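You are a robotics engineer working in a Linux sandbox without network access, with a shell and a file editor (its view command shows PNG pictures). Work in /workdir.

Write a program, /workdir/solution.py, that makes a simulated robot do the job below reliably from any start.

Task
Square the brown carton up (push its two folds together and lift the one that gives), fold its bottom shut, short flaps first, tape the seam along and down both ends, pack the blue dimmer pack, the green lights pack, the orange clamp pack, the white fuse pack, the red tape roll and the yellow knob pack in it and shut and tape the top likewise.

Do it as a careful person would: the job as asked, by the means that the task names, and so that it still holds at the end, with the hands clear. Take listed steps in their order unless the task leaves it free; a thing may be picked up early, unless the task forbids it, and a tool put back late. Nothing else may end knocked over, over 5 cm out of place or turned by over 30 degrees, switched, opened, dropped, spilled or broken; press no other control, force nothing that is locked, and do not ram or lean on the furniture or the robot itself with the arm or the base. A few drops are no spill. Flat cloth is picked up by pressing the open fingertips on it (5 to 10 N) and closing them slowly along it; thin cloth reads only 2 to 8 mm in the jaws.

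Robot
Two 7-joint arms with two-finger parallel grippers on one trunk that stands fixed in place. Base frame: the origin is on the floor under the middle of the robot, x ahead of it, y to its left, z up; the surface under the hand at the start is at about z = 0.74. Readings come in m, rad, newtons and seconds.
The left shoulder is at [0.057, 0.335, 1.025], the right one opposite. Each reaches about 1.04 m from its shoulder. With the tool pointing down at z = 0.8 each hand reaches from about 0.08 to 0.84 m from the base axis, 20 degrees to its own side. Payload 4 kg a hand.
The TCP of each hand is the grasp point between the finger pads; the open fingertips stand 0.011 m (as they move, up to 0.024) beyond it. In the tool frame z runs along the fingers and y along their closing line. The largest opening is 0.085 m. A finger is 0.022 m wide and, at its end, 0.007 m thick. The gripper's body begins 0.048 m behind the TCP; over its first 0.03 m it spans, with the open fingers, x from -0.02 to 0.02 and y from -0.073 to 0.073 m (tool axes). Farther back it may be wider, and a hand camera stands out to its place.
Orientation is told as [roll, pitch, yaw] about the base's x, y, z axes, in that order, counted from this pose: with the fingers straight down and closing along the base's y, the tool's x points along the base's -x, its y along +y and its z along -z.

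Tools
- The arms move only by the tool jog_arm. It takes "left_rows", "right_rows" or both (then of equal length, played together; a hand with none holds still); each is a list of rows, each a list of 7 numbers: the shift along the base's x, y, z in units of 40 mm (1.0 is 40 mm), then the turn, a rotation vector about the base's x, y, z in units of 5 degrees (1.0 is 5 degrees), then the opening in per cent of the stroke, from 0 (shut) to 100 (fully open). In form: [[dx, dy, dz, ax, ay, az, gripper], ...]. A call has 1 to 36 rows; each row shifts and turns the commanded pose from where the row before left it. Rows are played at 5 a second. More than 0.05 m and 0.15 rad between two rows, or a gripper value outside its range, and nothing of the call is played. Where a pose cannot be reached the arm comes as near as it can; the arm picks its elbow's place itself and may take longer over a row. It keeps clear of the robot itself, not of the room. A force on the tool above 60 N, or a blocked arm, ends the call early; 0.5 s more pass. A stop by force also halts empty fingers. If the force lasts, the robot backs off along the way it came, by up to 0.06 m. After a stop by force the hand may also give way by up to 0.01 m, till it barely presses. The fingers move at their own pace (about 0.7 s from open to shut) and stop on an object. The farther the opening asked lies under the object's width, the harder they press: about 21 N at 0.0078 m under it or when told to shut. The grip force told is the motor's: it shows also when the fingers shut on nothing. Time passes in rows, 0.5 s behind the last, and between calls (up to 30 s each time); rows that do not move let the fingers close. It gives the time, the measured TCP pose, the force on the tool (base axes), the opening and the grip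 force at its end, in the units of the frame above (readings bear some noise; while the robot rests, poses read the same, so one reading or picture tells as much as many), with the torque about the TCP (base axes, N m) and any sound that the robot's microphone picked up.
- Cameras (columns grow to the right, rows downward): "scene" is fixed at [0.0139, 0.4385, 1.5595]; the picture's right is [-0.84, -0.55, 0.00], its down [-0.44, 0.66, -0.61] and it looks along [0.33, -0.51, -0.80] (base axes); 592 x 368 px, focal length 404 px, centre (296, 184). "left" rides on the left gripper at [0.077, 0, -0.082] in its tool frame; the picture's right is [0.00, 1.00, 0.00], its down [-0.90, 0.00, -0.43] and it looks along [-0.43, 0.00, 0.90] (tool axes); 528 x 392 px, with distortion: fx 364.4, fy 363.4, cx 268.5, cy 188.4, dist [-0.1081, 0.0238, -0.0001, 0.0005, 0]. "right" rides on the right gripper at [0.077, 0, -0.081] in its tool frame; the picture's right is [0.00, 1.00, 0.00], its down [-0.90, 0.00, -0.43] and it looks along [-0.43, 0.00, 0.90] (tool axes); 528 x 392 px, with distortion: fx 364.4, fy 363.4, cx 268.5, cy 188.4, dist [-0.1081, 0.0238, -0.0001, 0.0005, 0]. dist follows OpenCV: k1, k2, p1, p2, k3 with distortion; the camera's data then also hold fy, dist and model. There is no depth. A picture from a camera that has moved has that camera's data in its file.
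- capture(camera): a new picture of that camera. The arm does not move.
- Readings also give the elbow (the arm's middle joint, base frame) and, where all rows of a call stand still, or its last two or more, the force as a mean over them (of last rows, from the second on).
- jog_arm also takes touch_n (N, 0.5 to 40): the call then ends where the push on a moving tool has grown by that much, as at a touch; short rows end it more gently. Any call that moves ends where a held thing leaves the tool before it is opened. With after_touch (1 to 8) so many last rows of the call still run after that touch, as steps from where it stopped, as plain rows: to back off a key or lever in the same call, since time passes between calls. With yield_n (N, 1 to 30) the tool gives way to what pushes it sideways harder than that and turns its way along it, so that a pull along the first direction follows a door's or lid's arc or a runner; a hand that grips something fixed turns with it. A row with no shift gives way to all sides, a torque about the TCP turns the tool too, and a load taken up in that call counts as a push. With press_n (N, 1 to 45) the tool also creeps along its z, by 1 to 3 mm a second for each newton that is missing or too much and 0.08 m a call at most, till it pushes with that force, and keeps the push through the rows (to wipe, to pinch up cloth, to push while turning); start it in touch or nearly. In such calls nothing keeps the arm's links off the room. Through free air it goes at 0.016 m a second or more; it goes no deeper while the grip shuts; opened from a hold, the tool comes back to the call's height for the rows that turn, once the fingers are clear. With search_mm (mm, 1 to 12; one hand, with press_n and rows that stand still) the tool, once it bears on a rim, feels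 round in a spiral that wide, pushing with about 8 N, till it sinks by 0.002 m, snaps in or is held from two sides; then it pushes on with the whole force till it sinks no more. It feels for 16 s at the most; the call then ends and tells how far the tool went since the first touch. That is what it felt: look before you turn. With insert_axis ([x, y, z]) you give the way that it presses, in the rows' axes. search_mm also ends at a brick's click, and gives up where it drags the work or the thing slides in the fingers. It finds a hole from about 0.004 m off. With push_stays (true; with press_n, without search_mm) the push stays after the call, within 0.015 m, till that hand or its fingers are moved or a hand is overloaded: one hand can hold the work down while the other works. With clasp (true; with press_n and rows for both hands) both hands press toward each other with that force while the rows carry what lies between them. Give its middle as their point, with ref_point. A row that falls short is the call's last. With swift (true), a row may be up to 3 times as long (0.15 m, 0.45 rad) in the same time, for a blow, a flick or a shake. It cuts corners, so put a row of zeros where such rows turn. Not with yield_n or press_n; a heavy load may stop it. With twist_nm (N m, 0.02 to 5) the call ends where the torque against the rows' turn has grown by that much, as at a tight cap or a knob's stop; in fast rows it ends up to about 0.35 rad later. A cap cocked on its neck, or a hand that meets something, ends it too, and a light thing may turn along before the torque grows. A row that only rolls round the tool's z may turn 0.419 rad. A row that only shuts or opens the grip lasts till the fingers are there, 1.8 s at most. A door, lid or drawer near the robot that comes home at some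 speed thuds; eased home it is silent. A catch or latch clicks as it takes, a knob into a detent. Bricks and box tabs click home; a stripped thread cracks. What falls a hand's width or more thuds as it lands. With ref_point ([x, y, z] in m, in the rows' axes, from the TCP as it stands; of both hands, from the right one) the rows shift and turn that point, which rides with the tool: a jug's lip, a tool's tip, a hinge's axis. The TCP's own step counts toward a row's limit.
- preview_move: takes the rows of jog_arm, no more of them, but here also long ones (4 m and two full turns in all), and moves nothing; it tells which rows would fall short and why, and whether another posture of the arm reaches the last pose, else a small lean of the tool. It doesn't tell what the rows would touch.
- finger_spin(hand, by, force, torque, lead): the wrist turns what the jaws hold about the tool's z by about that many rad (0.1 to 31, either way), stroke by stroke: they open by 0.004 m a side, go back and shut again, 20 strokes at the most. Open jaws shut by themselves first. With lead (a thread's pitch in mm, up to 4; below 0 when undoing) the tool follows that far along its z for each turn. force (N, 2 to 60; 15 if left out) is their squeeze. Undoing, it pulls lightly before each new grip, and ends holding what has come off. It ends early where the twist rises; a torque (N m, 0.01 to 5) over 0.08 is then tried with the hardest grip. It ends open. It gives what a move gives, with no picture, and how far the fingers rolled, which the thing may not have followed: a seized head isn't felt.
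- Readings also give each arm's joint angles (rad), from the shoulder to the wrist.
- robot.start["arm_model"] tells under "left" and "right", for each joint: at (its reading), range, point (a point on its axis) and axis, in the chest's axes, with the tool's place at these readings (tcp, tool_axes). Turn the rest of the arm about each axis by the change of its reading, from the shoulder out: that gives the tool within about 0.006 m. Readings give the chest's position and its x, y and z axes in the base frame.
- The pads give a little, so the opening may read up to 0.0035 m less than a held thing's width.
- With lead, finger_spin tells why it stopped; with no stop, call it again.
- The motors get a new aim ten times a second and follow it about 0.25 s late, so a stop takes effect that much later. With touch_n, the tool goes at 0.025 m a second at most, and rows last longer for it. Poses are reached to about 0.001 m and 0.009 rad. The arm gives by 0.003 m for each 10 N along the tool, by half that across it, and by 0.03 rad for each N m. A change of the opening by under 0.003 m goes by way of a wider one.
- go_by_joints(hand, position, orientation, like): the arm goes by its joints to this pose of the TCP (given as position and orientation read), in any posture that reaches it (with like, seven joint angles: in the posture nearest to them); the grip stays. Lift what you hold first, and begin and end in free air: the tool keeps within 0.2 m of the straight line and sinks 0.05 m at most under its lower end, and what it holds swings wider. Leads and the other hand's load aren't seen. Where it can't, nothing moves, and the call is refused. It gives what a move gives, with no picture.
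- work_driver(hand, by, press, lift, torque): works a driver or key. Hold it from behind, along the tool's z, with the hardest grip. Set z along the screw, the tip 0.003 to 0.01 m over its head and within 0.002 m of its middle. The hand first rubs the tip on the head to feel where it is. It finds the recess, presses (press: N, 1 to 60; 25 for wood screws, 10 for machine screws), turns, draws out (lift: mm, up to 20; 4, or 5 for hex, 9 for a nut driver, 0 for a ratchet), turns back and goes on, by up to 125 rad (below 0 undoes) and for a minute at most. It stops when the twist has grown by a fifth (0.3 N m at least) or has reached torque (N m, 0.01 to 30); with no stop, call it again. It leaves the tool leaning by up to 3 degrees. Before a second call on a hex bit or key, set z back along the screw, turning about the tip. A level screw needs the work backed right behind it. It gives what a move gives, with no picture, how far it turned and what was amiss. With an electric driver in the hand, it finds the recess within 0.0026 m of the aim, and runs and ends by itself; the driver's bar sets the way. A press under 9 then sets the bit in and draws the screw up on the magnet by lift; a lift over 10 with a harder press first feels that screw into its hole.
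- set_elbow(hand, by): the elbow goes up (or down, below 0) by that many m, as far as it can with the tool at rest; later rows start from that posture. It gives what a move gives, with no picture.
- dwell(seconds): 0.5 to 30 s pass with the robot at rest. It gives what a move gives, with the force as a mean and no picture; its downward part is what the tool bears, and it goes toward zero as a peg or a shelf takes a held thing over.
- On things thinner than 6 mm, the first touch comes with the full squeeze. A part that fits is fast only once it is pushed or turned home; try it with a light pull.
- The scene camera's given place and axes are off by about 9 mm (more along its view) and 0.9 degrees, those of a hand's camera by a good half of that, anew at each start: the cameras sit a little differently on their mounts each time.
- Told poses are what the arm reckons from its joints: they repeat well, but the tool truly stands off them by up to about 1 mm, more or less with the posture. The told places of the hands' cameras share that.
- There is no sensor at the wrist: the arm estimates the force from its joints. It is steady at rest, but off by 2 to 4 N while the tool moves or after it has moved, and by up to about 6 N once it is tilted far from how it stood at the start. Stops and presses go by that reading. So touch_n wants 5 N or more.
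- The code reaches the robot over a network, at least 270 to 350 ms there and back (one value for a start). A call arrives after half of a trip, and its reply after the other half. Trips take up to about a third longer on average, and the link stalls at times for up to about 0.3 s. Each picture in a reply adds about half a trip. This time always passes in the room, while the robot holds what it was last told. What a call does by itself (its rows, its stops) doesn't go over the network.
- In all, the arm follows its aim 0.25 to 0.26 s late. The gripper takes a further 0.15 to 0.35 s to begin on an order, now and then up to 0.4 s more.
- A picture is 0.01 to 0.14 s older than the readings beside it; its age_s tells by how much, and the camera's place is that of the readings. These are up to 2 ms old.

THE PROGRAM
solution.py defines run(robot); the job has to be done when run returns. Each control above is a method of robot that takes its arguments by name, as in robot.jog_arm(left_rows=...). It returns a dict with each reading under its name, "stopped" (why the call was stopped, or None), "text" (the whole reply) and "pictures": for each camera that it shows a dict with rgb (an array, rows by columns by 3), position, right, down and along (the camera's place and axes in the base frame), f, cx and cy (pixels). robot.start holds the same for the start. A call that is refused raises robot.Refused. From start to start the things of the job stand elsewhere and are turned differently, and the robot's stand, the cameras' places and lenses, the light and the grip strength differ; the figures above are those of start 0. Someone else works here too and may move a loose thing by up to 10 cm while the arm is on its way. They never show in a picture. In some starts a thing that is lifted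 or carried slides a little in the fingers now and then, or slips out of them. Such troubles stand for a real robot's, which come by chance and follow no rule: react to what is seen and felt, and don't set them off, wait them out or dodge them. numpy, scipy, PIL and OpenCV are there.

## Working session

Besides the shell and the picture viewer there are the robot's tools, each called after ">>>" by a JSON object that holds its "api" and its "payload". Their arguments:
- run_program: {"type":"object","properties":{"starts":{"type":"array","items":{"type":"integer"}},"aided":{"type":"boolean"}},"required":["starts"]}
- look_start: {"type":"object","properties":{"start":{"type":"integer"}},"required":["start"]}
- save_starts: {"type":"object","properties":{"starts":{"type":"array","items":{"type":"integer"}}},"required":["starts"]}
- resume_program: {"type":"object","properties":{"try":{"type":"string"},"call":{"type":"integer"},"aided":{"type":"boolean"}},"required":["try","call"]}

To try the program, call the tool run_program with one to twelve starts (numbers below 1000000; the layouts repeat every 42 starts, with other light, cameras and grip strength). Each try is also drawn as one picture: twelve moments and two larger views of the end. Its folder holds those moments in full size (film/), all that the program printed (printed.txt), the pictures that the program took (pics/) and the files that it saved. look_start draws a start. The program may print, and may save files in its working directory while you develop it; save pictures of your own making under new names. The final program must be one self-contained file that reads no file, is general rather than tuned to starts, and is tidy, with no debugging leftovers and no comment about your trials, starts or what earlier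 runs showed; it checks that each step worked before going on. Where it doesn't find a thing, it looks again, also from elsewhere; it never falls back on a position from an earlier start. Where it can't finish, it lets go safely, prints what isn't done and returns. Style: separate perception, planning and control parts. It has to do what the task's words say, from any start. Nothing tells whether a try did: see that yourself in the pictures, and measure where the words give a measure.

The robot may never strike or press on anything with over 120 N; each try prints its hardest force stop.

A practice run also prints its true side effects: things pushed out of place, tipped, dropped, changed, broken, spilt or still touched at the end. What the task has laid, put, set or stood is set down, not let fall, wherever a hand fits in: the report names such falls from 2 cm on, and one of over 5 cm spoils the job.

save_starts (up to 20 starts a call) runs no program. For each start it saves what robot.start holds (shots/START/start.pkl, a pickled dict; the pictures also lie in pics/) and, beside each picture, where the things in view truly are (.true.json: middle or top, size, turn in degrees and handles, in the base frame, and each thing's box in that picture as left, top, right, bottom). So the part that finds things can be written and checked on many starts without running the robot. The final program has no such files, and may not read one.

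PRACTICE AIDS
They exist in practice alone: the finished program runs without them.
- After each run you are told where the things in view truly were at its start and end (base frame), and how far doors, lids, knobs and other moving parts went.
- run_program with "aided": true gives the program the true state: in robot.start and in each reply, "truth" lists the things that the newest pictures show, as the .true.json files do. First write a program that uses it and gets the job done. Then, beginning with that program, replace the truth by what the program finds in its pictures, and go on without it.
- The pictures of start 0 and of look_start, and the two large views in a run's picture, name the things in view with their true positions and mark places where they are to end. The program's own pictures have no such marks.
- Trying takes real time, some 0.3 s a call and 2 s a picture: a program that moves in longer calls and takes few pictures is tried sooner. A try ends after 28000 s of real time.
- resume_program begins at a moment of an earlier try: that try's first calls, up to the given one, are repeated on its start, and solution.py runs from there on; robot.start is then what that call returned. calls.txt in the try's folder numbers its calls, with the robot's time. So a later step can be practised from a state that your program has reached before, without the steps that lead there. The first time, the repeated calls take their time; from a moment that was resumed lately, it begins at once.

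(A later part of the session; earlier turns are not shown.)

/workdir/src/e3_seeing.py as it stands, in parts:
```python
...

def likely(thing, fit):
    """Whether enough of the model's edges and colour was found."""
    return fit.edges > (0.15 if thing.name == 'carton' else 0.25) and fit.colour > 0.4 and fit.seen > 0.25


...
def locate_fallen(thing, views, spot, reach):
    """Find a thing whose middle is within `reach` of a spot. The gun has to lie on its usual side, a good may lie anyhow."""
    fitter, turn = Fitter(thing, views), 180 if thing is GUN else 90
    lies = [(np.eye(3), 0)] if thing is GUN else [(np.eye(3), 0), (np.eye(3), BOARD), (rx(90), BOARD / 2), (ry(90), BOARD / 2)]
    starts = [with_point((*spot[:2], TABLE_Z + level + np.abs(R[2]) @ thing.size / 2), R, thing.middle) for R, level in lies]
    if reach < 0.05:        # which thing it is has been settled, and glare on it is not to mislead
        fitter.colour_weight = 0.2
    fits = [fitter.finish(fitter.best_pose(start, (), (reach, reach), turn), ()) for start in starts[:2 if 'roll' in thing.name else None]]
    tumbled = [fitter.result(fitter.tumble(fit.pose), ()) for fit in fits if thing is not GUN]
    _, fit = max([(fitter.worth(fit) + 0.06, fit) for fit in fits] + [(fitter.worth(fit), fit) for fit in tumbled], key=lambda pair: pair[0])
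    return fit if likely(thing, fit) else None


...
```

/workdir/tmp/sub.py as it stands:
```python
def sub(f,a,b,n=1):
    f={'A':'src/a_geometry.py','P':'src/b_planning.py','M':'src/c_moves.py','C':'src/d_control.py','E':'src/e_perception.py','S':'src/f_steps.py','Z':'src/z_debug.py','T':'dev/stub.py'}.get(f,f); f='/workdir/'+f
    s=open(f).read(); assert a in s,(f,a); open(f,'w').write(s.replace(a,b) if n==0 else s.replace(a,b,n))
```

```bash
cd /workdir/tmp && cat > e_rel.py <<'EOF'
from sub import sub
sub('../src/e3_seeing.py', '''def likely(thing, fit):
    """Whether enough of the model's edges and colour was found."""
    return fit.edges > (0.15 if thing.name == 'carton' else 0.25) and fit.colour > 0.4 and fit.seen > 0.25
''', '''def likely(thing, fit, colour=0.4):
    """Whether enough of the model's edges and colour was found."""
    return fit.edges > (0.15 if thing.name == 'carton' else 0.25) and fit.colour > colour and fit.seen > 0.25
''')
sub('../src/e3_seeing.py', '''    if reach < 0.05:        # which thing it is has been settled, and glare on it is not to mislead
        fitter.colour_weight = 0.2
''', '''    settled = reach < 0.05          # it is known which thing lies there, and glare on it is not to mislead
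    if settled:
        fitter.colour_weight = 0.2
''')
sub('../src/e3_seeing.py', '''key=lambda pair: pair[0])
    return fit if likely(thing, fit) else None
''', '''key=lambda pair: pair[0])
    return fit if likely(thing, fit, 0.15 if settled and fit.edges > 0.35 else 0.4) else None
''')
EOF
python3 e_rel.py; cd ..; cat dev/drop.py; cat dev/stub.py; cat src/z_debug.py; cat dd.sh dig.sh; cat drop.txt resume.txt
```

```text
# ---- practice only: lets held things fall at random moments (rates and counts in drop.txt)
DROP = eval(open('/workdir/drop.txt').read()); RNG = np.random.default_rng(abs(hash(os.getcwd())) % 2**31 if DROP.get('seed') is None else DROP['seed'])
DS = dict(job=None, contact=False, t=0, busy=False)
_init = Job.__init__
def _job_init(self, robot): _init(self, robot); DS['job'] = self
Job.__init__ = _job_init
_report = report
def report(arms, tag=''):
    if tag == 'straddled': DS['contact'] = 'next'
    if tag == 'cut' and 'snap' in arms.heard or tag in ('', 'gripped'): DS['contact'] = False
    _report(arms, tag)
_call = Arms.call
def _dropping_call(self, name, **k):
    job = DS['job']; kind = job.loan and self.holding and ('gun' if job.loan.thing.name == 'tape gun' else 'good')
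    before, DS['t'] = DS['t'], SPY.last['t']
    if not kind or SPY.mock or DS['contact'] is True or DROP.get(kind, [0, 0])[1] <= 0 or name not in ('jog_arm', 'go_by_joints') or CARD in self.holding.values(): return _call(self, name, **k)
    if DS['contact'] == 'next': DS['contact'] = True
    hand, = self.holding; rows = k.get(hand + '_rows'); rate = DROP[kind][0]
    if place(self.pose(hand))[2] < DROP.get('above', 0) and not (rows and sum(r[2] for r in rows) > 3): return _call(self, name, **k)
    if DROP.get('transit'):
        if job.loan.thing.name in DS.setdefault('done', []) or 'take' not in [f.name for f in traceback.extract_stack()]: return _call(self, name, **k)
        DS['done'].append(job.loan.thing.name)
    span = 3.2 if name == 'go_by_joints' else 0.2 * len(k.get('left_rows') or k['right_rows']) + 0.9
    if RNG.random() > 1 - np.exp(-rate * span): return _call(self, name, **k)
    DROP[kind][1] -= 1; share = RNG.random()
    if name == 'go_by_joints' and k['hand'] == hand:
        q = self.joints(hand) * (1 - share) + np.array(k['like']) * share; p, R, _, _ = self.planner.chains[hand].forward(q[None])
        with contextlib.suppress(self.robot.Refused): _call(self, name, hand=hand, position=p[0].tolist(), orientation=Rotation.from_matrix(R[0] @ DOWN).as_euler('xyz').tolist(), like=q.tolist())
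        _call(self, 'jog_arm', **{hand + '_rows': [[0] * 6 + [min(100, self.width(hand) / STROKE * 100 + 30)]] * 2})
    elif rows:
        n = max(0, int(share * DROP.get('upto', 1) * len(rows))); wide = min(100, self.width(hand) / STROKE * 100 + 30)
        cut = {a: [list(r) for r in b[:n + 3]] for a, b in k.items() if a.endswith('_rows')}
        for r in cut[hand + '_rows'][n:]: r[6] = wide
        _call(self, name, **cut)
    else: _call(self, 'jog_arm', **{hand + '_rows': [[0] * 6 + [min(100, self.width(hand) / STROKE * 100 + 30)]] * 2})
    reply = dict(_call(self, 'jog_arm', **{hand + '_rows': [[0] * 6 + [100 if self.holding[hand] < 0.03 else 100]] * 3}))
    say('DROPPED', job.loan.thing.name, [f.name for f in traceback.extract_stack()][-6:-1], place(self.pose(hand)).round(2), 'tool z', self.pose(hand)[:3, 2].round(1), self.heard[-2:])
    self.read = dict(self.read); self.read[hand + '_width'] = 0.085
    if DROP.get('halt'):
        with contextlib.suppress(Lost): self.check_hold()
        job.recover(); job.park(*HANDS); raise SystemError('halt')
    return reply
Arms.call = _dropping_call


# ---- truth-based stand-in for the perception
def shear_of(T):
    W = [t for n, t in T.items() if n in ('brown carton left wall', 'brown carton right wall', 'brown carton back wall')]
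    if not W: return 2
    t = max(W, key=lambda t: t['at']); return 180 - t['now'] if 'back' in t['name'] else t['now']
def true_pose(thing, near, T=None):
    T = T or TRUTH
    if thing.name == 'carton':
        parts = {n[13:]: t for n, t in T.items() if n.startswith('brown carton') and n.endswith('flap')}
        if not parts: c = T['brown carton']; return frame((*c['centre'][:2], TABLE_Z), rz(c['yaw'] + 90))
        newest = max(t['at'] for t in parts.values()); parts = {n: t for n, t in parts.items() if t['at'] >= newest - (2 if thing is not FLAT or near is not None else 99)}
        lw = shear_of(T); P, Y = [], []
        for n, t in parts.items():
            wall, end = n.split()[:2]; a, p = vec(*t['axis']), vec(*t['pivot']); e = 1 if end == 'top' else -1
            if thing in (FLAT, LYING):
                if p[2] > 0.76 and thing is FLAT: return None
                if thing is LYING and wall in ('left', 'right'): continue
                y = a * e * (1 if wall in ('back', 'left') else -1); yaw = atan2(y[1], y[0]) - 90
                ly = {'front': 0, 'back': -0.14 * cos(lw), 'left': 0.0305, 'right': -0.17}[wall]
                P.append(p - rz(yaw) @ vec(e * (RIM - CARD * (wall in ('left', 'right'))), ly, 0)); Y.append(yaw)
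            else:
                if abs(a[2]) > 0.1: return None
                inward = np.cross(a, EZ * np.sign(p[2] - TABLE_Z + thing.low[2])); long = wall in ('front', 'back')
                along = a * 0; s = cos(lw) * 0.07
                P.append(p + unit(inward) * (0.0718 * sin(lw) if long else 0.1018))
                if long: Y.append(yaw_of(near) + wrap(atan2(a[1], a[0]) - yaw_of(near), 180))
        if not Y: return None
        p, yaw = np.mean(P, 0), np.mean(Y)
        if thing is FLAT: return frame((*p[:2], TABLE_Z), rz(yaw))
        if thing is LYING: return frame((*p[:2], TABLE_Z), rz(yaw)) @ frame((0, -0.07 * cos(lw), WIDTH / 2 + CARD), rz(90) @ rx(-90)) if lw > 60 else None
        pv = {n.split()[0]: vec(*t['pivot']) for n, t in parts.items()}
        for a, b in (('left', 'right'), ('front', 'back')):
            if a in pv and b in pv: p = (pv[a] + pv[b]) / 2
        return frame((*p[:2], TABLE_Z - thing.low[2]), rz(yaw))
    if thing is GUN:
        g = T['blue tape gun']; return frame(g['centre'], rz(g['yaw'])) @ frame((0.1415, -0.0505, 0))
    if thing is LEAFLET: L = T['carton leaflet']; return frame((*L['centre'][:2], TABLE_Z), rz(L['yaw'] + 90)) @ frame((-0.097, 0, 0))
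    t = T[thing.name]
    if thing is GOODS_BOARD: return frame((*t['centre'][:2], TABLE_Z), rz(t['yaw'] + 90))
    return frame(t['centre'], rz(t['yaw']))
def truth_name(thing): return {'carton': 'brown carton', 'tape gun': 'blue tape gun', 'leaflet': 'carton leaflet'}.get(thing.name, thing.name)
def state_name(thing): return [k for k, v in globals().items() if v is thing and k.isupper()][0] if thing not in GOODS else thing.name
class Eyes: pass
def error(thing, pose, T):
    per = 90 if thing.name.startswith('yellow') else 360 if thing in (FLAT, GUN) else 180
    R = pose[:3, :3] @ T[:3, :3].T
    return np.r_[(place(pose) - place(T)) * 1000, 0 if 'red' in thing.name else wrap(atan2(R[1, 0], R[0, 0]), per)].round(1)
def log_look(kind, views, **k):
    with open('looks.pkl', 'ab') as f: pickle.dump(dict(kind=kind, views=[v.tag for v in views], reads=[v.read for v in views], n=SPY.n, truth=dict(TRUTH), fresh=True, read=views[-1].read, **k), f)
def truth_for(thing, near, views):
    name = truth_name(thing)
    at = max([t['at'] for n, t in TRUTH.items() if n.startswith(name) and (n.endswith('flap') or name != 'brown carton')], default=-1)
    return true_pose(thing, near) if at >= views[0].tag[0] else None
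_locate, _moved_by, _mount_error, _front, _end = locate, moved_by, mount_error, table_front, table_end
LAST_FIT = []
_likely = likely
def likely(thing, fit): LAST_FIT[:] = [fit]; return _likely(thing, fit)
def locate(thing, views, near, reach, turn):
    if SPY.mock:
        if thing.name in SPY.known: return Fit(near, usual_shape(thing), 1, 1, 1)
        SPY.known.add(thing.name)
        return Fit(true_pose(thing, None) if truth_name(thing) in TRUTH else near, usual_shape(thing), 1, 1, 1)
    t = time.time(); out = _locate(thing, views, near, reach, turn); fit = LAST_FIT[0]; T = truth_for(thing, fit.pose, views)
    log_look('find', views, thing=state_name(thing), near=near, reach=reach, turn=turn, fit=tuple(fit))
    say('find' if out else 'NOT FOUND', state_name(thing)[:13], views[-1].tag[1][0], place(fit.pose)[:2].round(3), '%.0f' % yaw_of(fit.pose), 'off %.0f' % (1000 * distance_of(thing, fit.pose, near)),
        'e%.2f c%.2f s%.2f' % fit[2:], *([fit.shape.round().astype(int)] if len(fit.shape) else []), *(() if T is None else ('err', error(thing, fit.pose, T))),
        flaps() if thing.name == 'carton' and TRUTH and os.environ.get('FLAPS') else '')
    return out
def moved_by(thing, views, pose, shape):
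    if SPY.mock: return 0
    out = _moved_by(thing, views, pose, shape); fit = LAST_FIT[0]; T = truth_for(thing, pose, views)
    log_look('is_at', views, thing=state_name(thing), near=pose, shape=shape, fit=tuple(fit))
    if out > (0.009 if isinstance(thing, Carton) else 0.004) or T is not None and norm(error(thing, pose, T)) > 7: say('moved', state_name(thing)[:13], '%.0f' % (1000 * out), 'e%.2f c%.2f s%.2f' % fit[2:], *(() if T is None else ('true', error(thing, pose, T))))
    return out
_lies_at = lies_at
def lies_at(good, view, pose):
    if SPY.mock: return True
    log_look('packed', [view], thing=good.name, near=pose @ inverse(good.slot(good.along))); t = TRUTH.get(good.name); out = _lies_at(good, view, pose)
    say('packed' if out else 'NOT PACKED', good.name, *((((apply(inverse(pose), t['centre']) * 1000).round(0), '%.0f' % wrap(t['yaw'] - yaw_of(pose), 180), t['tilt'])) if t else ()))
    return out
def mount_error(views):
    if SPY.mock: return np.eye(4)
    log_look('calibrate', views); M = _mount_error(views); say('mount', len(views), (place(M) * 1000).round(1), np.degrees(turn_between(np.eye(4), M)).round(2)); return M
def bench_shift():
    c = (TRUTH['carton leaflet']['centre'][:2] - vec(0.66, -0.195)) if 'carton leaflet' in TRUTH else vec(*TRUTH['goods board']['centre'][:2]) - (0.39, 0.14)
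    return np.round(c / 0.05) * 0.05
def table_front(views): return 0.198 + bench_shift()[0] if SPY.mock else _front(views)
def table_end(views, front):
    if SPY.mock: return -0.744 + bench_shift()[1]
    log_look('bench', views); out = _end(views, front); say('table', round(front, 3), out and round(out, 3)); return out
_seam, _leg = seam_taped, leg_length
def seam_taped(view, box):
    if SPY.mock: return 1
    log_look('tape', [view], near=box); out = _seam(view, box); say('SEAM %.2f' % out); return out
def leg_length(view, box, end):
    if SPY.mock: return 0.05
    log_look('leg', [view], near=box, end=end); out = _leg(view, box, end); say('LEG %d %.3f' % (end, out)); return out
_run_tape = Job.run_tape
def _spy_tape(self, hold, gun):
    def true_grip():
        if SPY.mock or not TRUTH: return
        SPY.capture(camera='right'); G = self.arms.pose('right') @ inverse(GUN_GRIP); g = TRUTH['blue tape gun']; c = apply(inverse(G), g['centre']); h = apply(inverse(G), g['handles'][0])
        a = atan2(h[2] - c[2], c[0] - h[0]); m = (c + h) / 2; T = inverse(frame([m[0], 0, m[2]], ry(a)) @ frame([0.1885, 0, 0])) @ GUN_GRIP
        say('GRIP %s %.1f' % (((place(T) - place(GUN_GRIP)) * 1000).round(), np.degrees(turn_between(GUN_GRIP, T)[1])), SPY.n - g['at'])
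    true_grip(); _run_tape(self, hold, gun); true_grip()
Job.run_tape = _spy_tape
_squeeze = Arms.squeeze; _flip = itertools.cycle((0, 10))
Arms.squeeze = lambda self, axis: next(_flip) if SPY.mock else _squeeze(self, axis)
_view = Job.view
_white = white_of
def white_of(hand, views):
    if SPY.mock: return (0, 0)
    w = _white(hand, views); len(views) > 5 and say('white', w.round(2)); return w
class Blank: told = np.eye(4); hide_hull = allow_for = id
def _spy_view(self, camera):
    view = (SPY.capture(camera=camera), Blank())[1] if SPY.mock else _view(self, camera)
    view.tag, view.read = (SPY.n, camera), {a: b for a, b in SPY.last.items() if a not in ('pictures', 'truth', 'text')}
    return view
Job.view = _spy_view
_inside, _fallen = shows_inside, locate_fallen
def true_state(name, box=None):
    t = TRUTH.get(truth_name(Thing(name, (0, 0, 0), (1, 1, 1))))
    return t and ('true', np.round(t['centre'] if box is None else apply(inverse(box), t['centre']) - (0, 0, FLOOR), 3), 'yaw %.0f' % t['yaw'], 'tilt', t.get('tilt'), 'age', SPY.n - t['at'])
def shows_inside(good, view, box):
    if SPY.mock: return False
    log_look('inside', [view], thing=good.name, near=box); out = _inside(good, view, box); say('INSIDE', good.name, out, *(true_state(good.name, box) or ()))
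    t = TRUTH.get(good.name)
    return out
def locate_fallen(thing, views, spot, reach):
    if SPY.mock: return Fit(stand(*spot[:2], 0, thing), (), 1, 1, 1)
    log_look('fallen', views, thing=state_name(thing), spot=spot, reach=reach, box=JOB[0].box, carton=state_name(JOB[0].carton)); out = _fallen(thing, views, spot, reach); fit = LAST_FIT[0]
    say('FALLEN' if out else 'no fallen', state_name(thing)[:6], spot[:2].round(2), apply(fit.pose, thing.middle).round(3), '%.0f' % yaw_of(fit.pose), 'tilt %.0f' % np.degrees(np.arccos(fit.pose[2, 2])), 'e%.2f c%.2f s%.2f' % fit[2:], *(true_state(thing.name) or ()))
    return out
JOB = []

# ---------------------------------------------------------------- debugging (not in the final program)
import sys, traceback, pickle, time, os
np.set_printoptions(precision=4, suppress=True, linewidth=170)
TRUTH = {}; T0 = time.time()
class Spy:
    def __init__(s, robot):
        s.r = robot; s.n = 0; s.known = set(); s.mock = type(robot).__name__ == 'Mock'; s.start = dict(robot.start); s.Refused = robot.Refused; s.last = s.start
        if 'arm_model' not in s.start:
            s.start['arm_model'] = pickle.load(open('/workdir/shots/19/start.pkl', 'rb'))['arm_model']
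        s.note(robot.start)
    def note(s, r):
        for t in r.get('truth') or []: TRUTH[t['name']] = dict(t, at=s.n)
    def __getattr__(s, name):
        def f(**k):
            try: r = getattr(s.r, name)(**k)
            except s.Refused as e:
                s.n += 1; say('REFUSED', name, e, {a: np.round(b, 2) for a, b in k.items() if a in ('like', 'position')}, np.round(s.last[k.get('hand', 'left') + '_joint angles'], 2)); raise
            s.n += 1; s.note(r)
            if 'left_position' in r:
                s.last = r
                if not s.mock:
                    with open('log.txt', 'a') as fh: fh.write(repr((s.n, name, k, {a: b for a, b in r.items() if a not in ('text', 'pictures', 'truth')})) + '\n')
                extra = [l for l in r['text'].split('\n') if not l.startswith(('t:', 'left_', 'right_', 'chest', 'left joints', 'right joints', 'hardest', 'stops so', 'heard: rip', 'right hand out of reach, approached as far as the arm can: row 1'))]
                if (extra or r['stopped']) and not (len(extra) == 1 and 'left the tool' in extra[0] and k.get('left_rows', [[0]])[0][-1] in (0, 100)): print(f'  [{s.n}] TEXT', [e[:150] for e in extra] or r['stopped'])
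            return r
        return f
SPY = None
def say(*a): print(f"[{SPY.n} {SPY.last['t']:.0f}s]", *a)
def flaps(): return ' '.join(f"{''.join(w[0] for w in n.split()[2:])}={x['now']:.0f}" for n, x in sorted(TRUTH.items()) if n.startswith('brown') and 'now' in x and abs(x['now']) > 2.5 and n.split()[2:] not in (['back', 'wall'], ['right', 'wall']))
def report(arms, tag=''):
    if SPY.mock: return
    def state(h):
        e = (place(arms.pose(h)) - place(arms.aim[h])) * 1000
        return f"{h[0].upper()} F{arms.force(h).round(0)} e{e.round(0)} w{arms.width(h)*1000:.1f}"
    say(tag, state('left'), state('right'))
def save(i, job):
    if SPY.mock: return
    arms = job.arms; arms.play()
    pickle.dump(dict(n=SPY.n, step=i, aim=arms.aim, opening=arms.opening, load=arms.load, room=job.room.__dict__, truth=TRUTH, poses=job.poses, carton=state_name(job.carton), 
                     flaws={h: tuple(f) for h, f in job.flaws.items()}, shape=job.shape, holding=arms.holding, disorder=job.disorder), open(f'ck_{i}.pkl', 'wb'))
def load(job):
    def when(f): return float([l for l in open(os.path.dirname(f) + '/calls.txt') if l.split()[0] == str(pickle.load(open(f, 'rb'))['n'])][0].split()[1])
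    f = min(open('/workdir/resume.txt').read().split(), key=lambda f: abs(when(f) - SPY.start['t'])); print(f, SPY.start['t'])
    d = pickle.load(open(f, 'rb')); arms = job.arms
    SPY.n = d['n']; arms.aim, arms.opening, arms.load = d['aim'], d['opening'], d['load']
    job.room.__dict__.update(d['room']); job.poses = d['poses']; job.carton = globals()[d['carton']]; job.flaws, job.shape, arms.holding = {h: Flaws(*d['flaws'][h]) if 'flaws' in d else Flaws(d['mounts'][h], (0.2, 0.11)) for h in HANDS}, d['shape'], d['holding']
    job.disorder = d.get('disorder', False)
    for k, v in d['truth'].items(): TRUTH.setdefault(k, v)
    return d['step']
def main(robot):
    job = Job(robot); JOB.append(job); first = load(job) if robot.start['t'] > 1 else 0
    last = int(open('/workdir/last.txt').read()) if os.path.exists('/workdir/last.txt') else 99
    for i, (name, step) in list(enumerate(job.steps()))[first:last + 1]:
        save(i, job); say('STEP', i, name, 'call', SPY.n, 'cpu %.0f real %.0f' % (time.process_time(), time.time() - T0))
        try: job.do(name, step)
        except Trouble as e:
            if not os.path.exists('/workdir/cheat.txt'): raise
            say('SKIPPED', e); job.give_up(); job.loan = None
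    say('DONE')
def run(robot):
    global SPY
    out = sys.stdout
    if type(robot).__name__ != 'Mock': sys.stdout = open('out.txt', 'w', buffering=1)
    SPY = Spy(robot)
    try: main(SPY)
    except Exception: say('FAILED', traceback.format_exc()[-700:] if not isinstance(sys.exc_info()[1], Trouble) else (sys.exc_info()[1], [f.name for f in traceback.extract_tb(sys.exc_info()[2])][2:]))
    sys.stdout = out
_check = Arms.check_hold
Arms.check_hold = lambda self: None if SPY.mock else _check(self)
def why(pl, hand, path, load, touches):
    ch = pl.chains[hand]; path, = refine(path)
    span = norm([apply(M, (0, 0, -0.3095)) - ch.shoulder for M in path], axis=1)
    s = f'{hand} span {span.min():.2f}-{span.max():.2f}'
    q = ch.postures(path[0])
    if not len(q): return s + ' no posture'
    c, miss = ch.track(q, path); cost, b = pl.rate(hand, c, load, touches); cost += BARRED * (miss > LOST); i = cost.argmin(); b = b[i]
    hg = pl.room.gap(b[:, HAND], touches); mg = np.minimum(c[i] - ch.limits[:, 0], ch.limits[:, 1] - c[i])
    return s + ' cost %.1f arm %.3f hand %.3f@%s own %.3f margin %.2f@%s jump %.2f miss %.3f n %d/%d' % (cost[i], pl.room.gap(b[:, 2:ARM.stop]).min(), hg.min(), tuple(map(int, np.unravel_index(hg.argmin(), hg.shape))), ball_gap(b[:, :len(UPPER_ARM)], b[:, HAND]).min(), mg.min(), tuple(map(int, np.unravel_index(mg.argmin(), mg.shape))), np.abs(np.diff(c[i], axis=0)).max() if len(path) > 1 else 0, miss[i], (cost < 100).sum(), len(path))
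_choose = Planner.choose
def _spy_choose(self, arms, ways, touches):
    t = time.time(); best = _choose(self, arms, ways, touches)
    caller = [f.name for f in traceback.extract_stack() if f.name not in ('approach', '_spy_choose', 'reach_for', '<lambda>')][-2:]
    if best[0] > float(os.environ.get('SHOW', 2.5)) * len(ways) and not (best[1] is None and caller[-1] in ('take', 'check_tape', 'look_at')): say('  plan', *caller, '%.1fs' % (time.time() - t), 'cost %.1f' % best[0], [(h[0], '%.1f' % p.cost, [w is p.way for w in ways[h]].index(True), len(p.lead), len(p.postures)) for h, p in best[1] or ()])
    for h, p in best[1] or ():
        if os.environ.get('CARRY') and len(arms.load[h]):
            c = p.lead_balls[:, -4, :3] - (self.room.front_x, self.room.wall_y, TABLE_Z)
            say('  CARRY', caller[0], len(p.lead), len(p.postures), 'min x %.2f max x %.2f min y %.2f max z %.2f len %.2f' % (c[:, 0].min(), c[:, 0].max(), c[:, 1].min(), c[:, 2].max(), norm(np.diff(c, axis=0), axis=1).sum()), c[0].round(2), c[-1].round(2))
    if best[1] is None and os.environ.get('WHY'):
        for h in ways:
            for i, w in enumerate(ways[h][:30]): print('     ', i, why(self, h, w.path, arms.load[h], touches))
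    return best
Planner.choose = _spy_choose
_rate = Planner.rate
def _spy_rate(self, hand, course, load, touches=None):
    cost, b = _rate(self, hand, course, load, touches)
    if os.environ.get('LEAD') and touches is None:
        ch = self.chains[hand]; i = cost.argmin(); hg = self.room.gap(b[i][:, HAND]); ag = self.room.gap(b[i][:, 2:ARM.stop]); own = ball_gap(b[i][:, :len(UPPER_ARM)], b[i][:, HAND])
        print('      lead', hand, len(course), 'cost %.1f arm %.3f@%s hand %.3f@%s own %.3f@%d margin %.2f jump %.2f' % (cost[i], ag.min(), np.unravel_index(ag.argmin(), ag.shape)[0], hg.min(), tuple(map(int, np.unravel_index(hg.argmin(), hg.shape))), own.min(), own.argmin(), ch.margin(course[i]).min(), np.abs(np.diff(course[i], axis=0)).max()))
    return cost, b
Planner.rate = _spy_rate
_easiest = Job.easiest
def _spy_easiest(self, thing, spots, costs, count=1):
    t = time.time(); best = _easiest(self, thing, spots, costs, count); p = best[0]
    say('  spot', traceback.extract_stack()[-2].name, '%.1fs' % (time.time() - t), place(p)[:2].round(3), '%.0f' % yaw_of(p), '%.1f' % self.clearance(thing, p), np.round(list(costs(p)), 1))
    return best
Job.easiest = _spy_easiest
#!/bin/bash
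d=$(ls -d /workdir/runs/* | tail -1); echo $d
grep -vE "^\s+\[[0-9]+\] TEXT \['(heard|stopped)|gripped|\] put L|\]  L F|TROUBLE.*check_hold|lost its hold|find OPEN|STEP" $d/out.txt | cut -c1-${W:-170}
#!/bin/bash
# digest of runs: ./dig.sh 052 [pattern]
for d in /workdir/runs/$1*; do echo "== $(basename $d)"; grep -E "TROUBLE|Trying|cut short|FAILED|NOT |moved|TEXT|REFUSED|DONE|cost 100${2:+|$2}" $d/out.txt | cut -c1-${W:-190}; done
dict(good=[5,6],transit=True,upto=0.7)
/workdir/runs/054_start58/ck_8.pkl
/workdir/runs/054_start60/ck_8.pkl
/workdir/runs/054_start63/ck_8.pklTraceback (most recent call last):
  File "/workdir/tmp/e_rel.py", line 2, in <module>
    sub('../src/e3_seeing.py', '''def likely(thing, fit):
    ~~~^^^^^^^^^^^^^^^^^^^^^^^^^^^^^^^^^^^^^^^^^^^^^^^^^^
        """Whether enough of the model's edges and colour was found."""
        ^^^^^^^^^^^^^^^^^^^^^^^^^^^^^^^^^^^^^^^^^^^^^^^^^^^^^^^^^^^^^^^
    ...<3 lines>...
        return fit.edges > (0.15 if thing.name == 'carton' else 0.25) and fit.colour > colour and fit.seen > 0.25
        ^^^^^^^^^^^^^^^^^^^^^^^^^^^^^^^^^^^^^^^^^^^^^^^^^^^^^^^^^^^^^^^^^^^^^^^^^^^^^^^^^^^^^^^^^^^^^^^^^^^^^^^^^
    ''')
    ^^^^
  File "/workdir/tmp/sub.py", line 3, in sub
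    s=open(f).read(); assert a in s,(f,a); open(f,'w').write(s.replace(a,b) if n==0 else s.replace(a,b,n))
      ~~~~^^^
FileNotFoundError: [Errno 2] No such file or directory: '/workdir/../src/e3_seeing.py'
```

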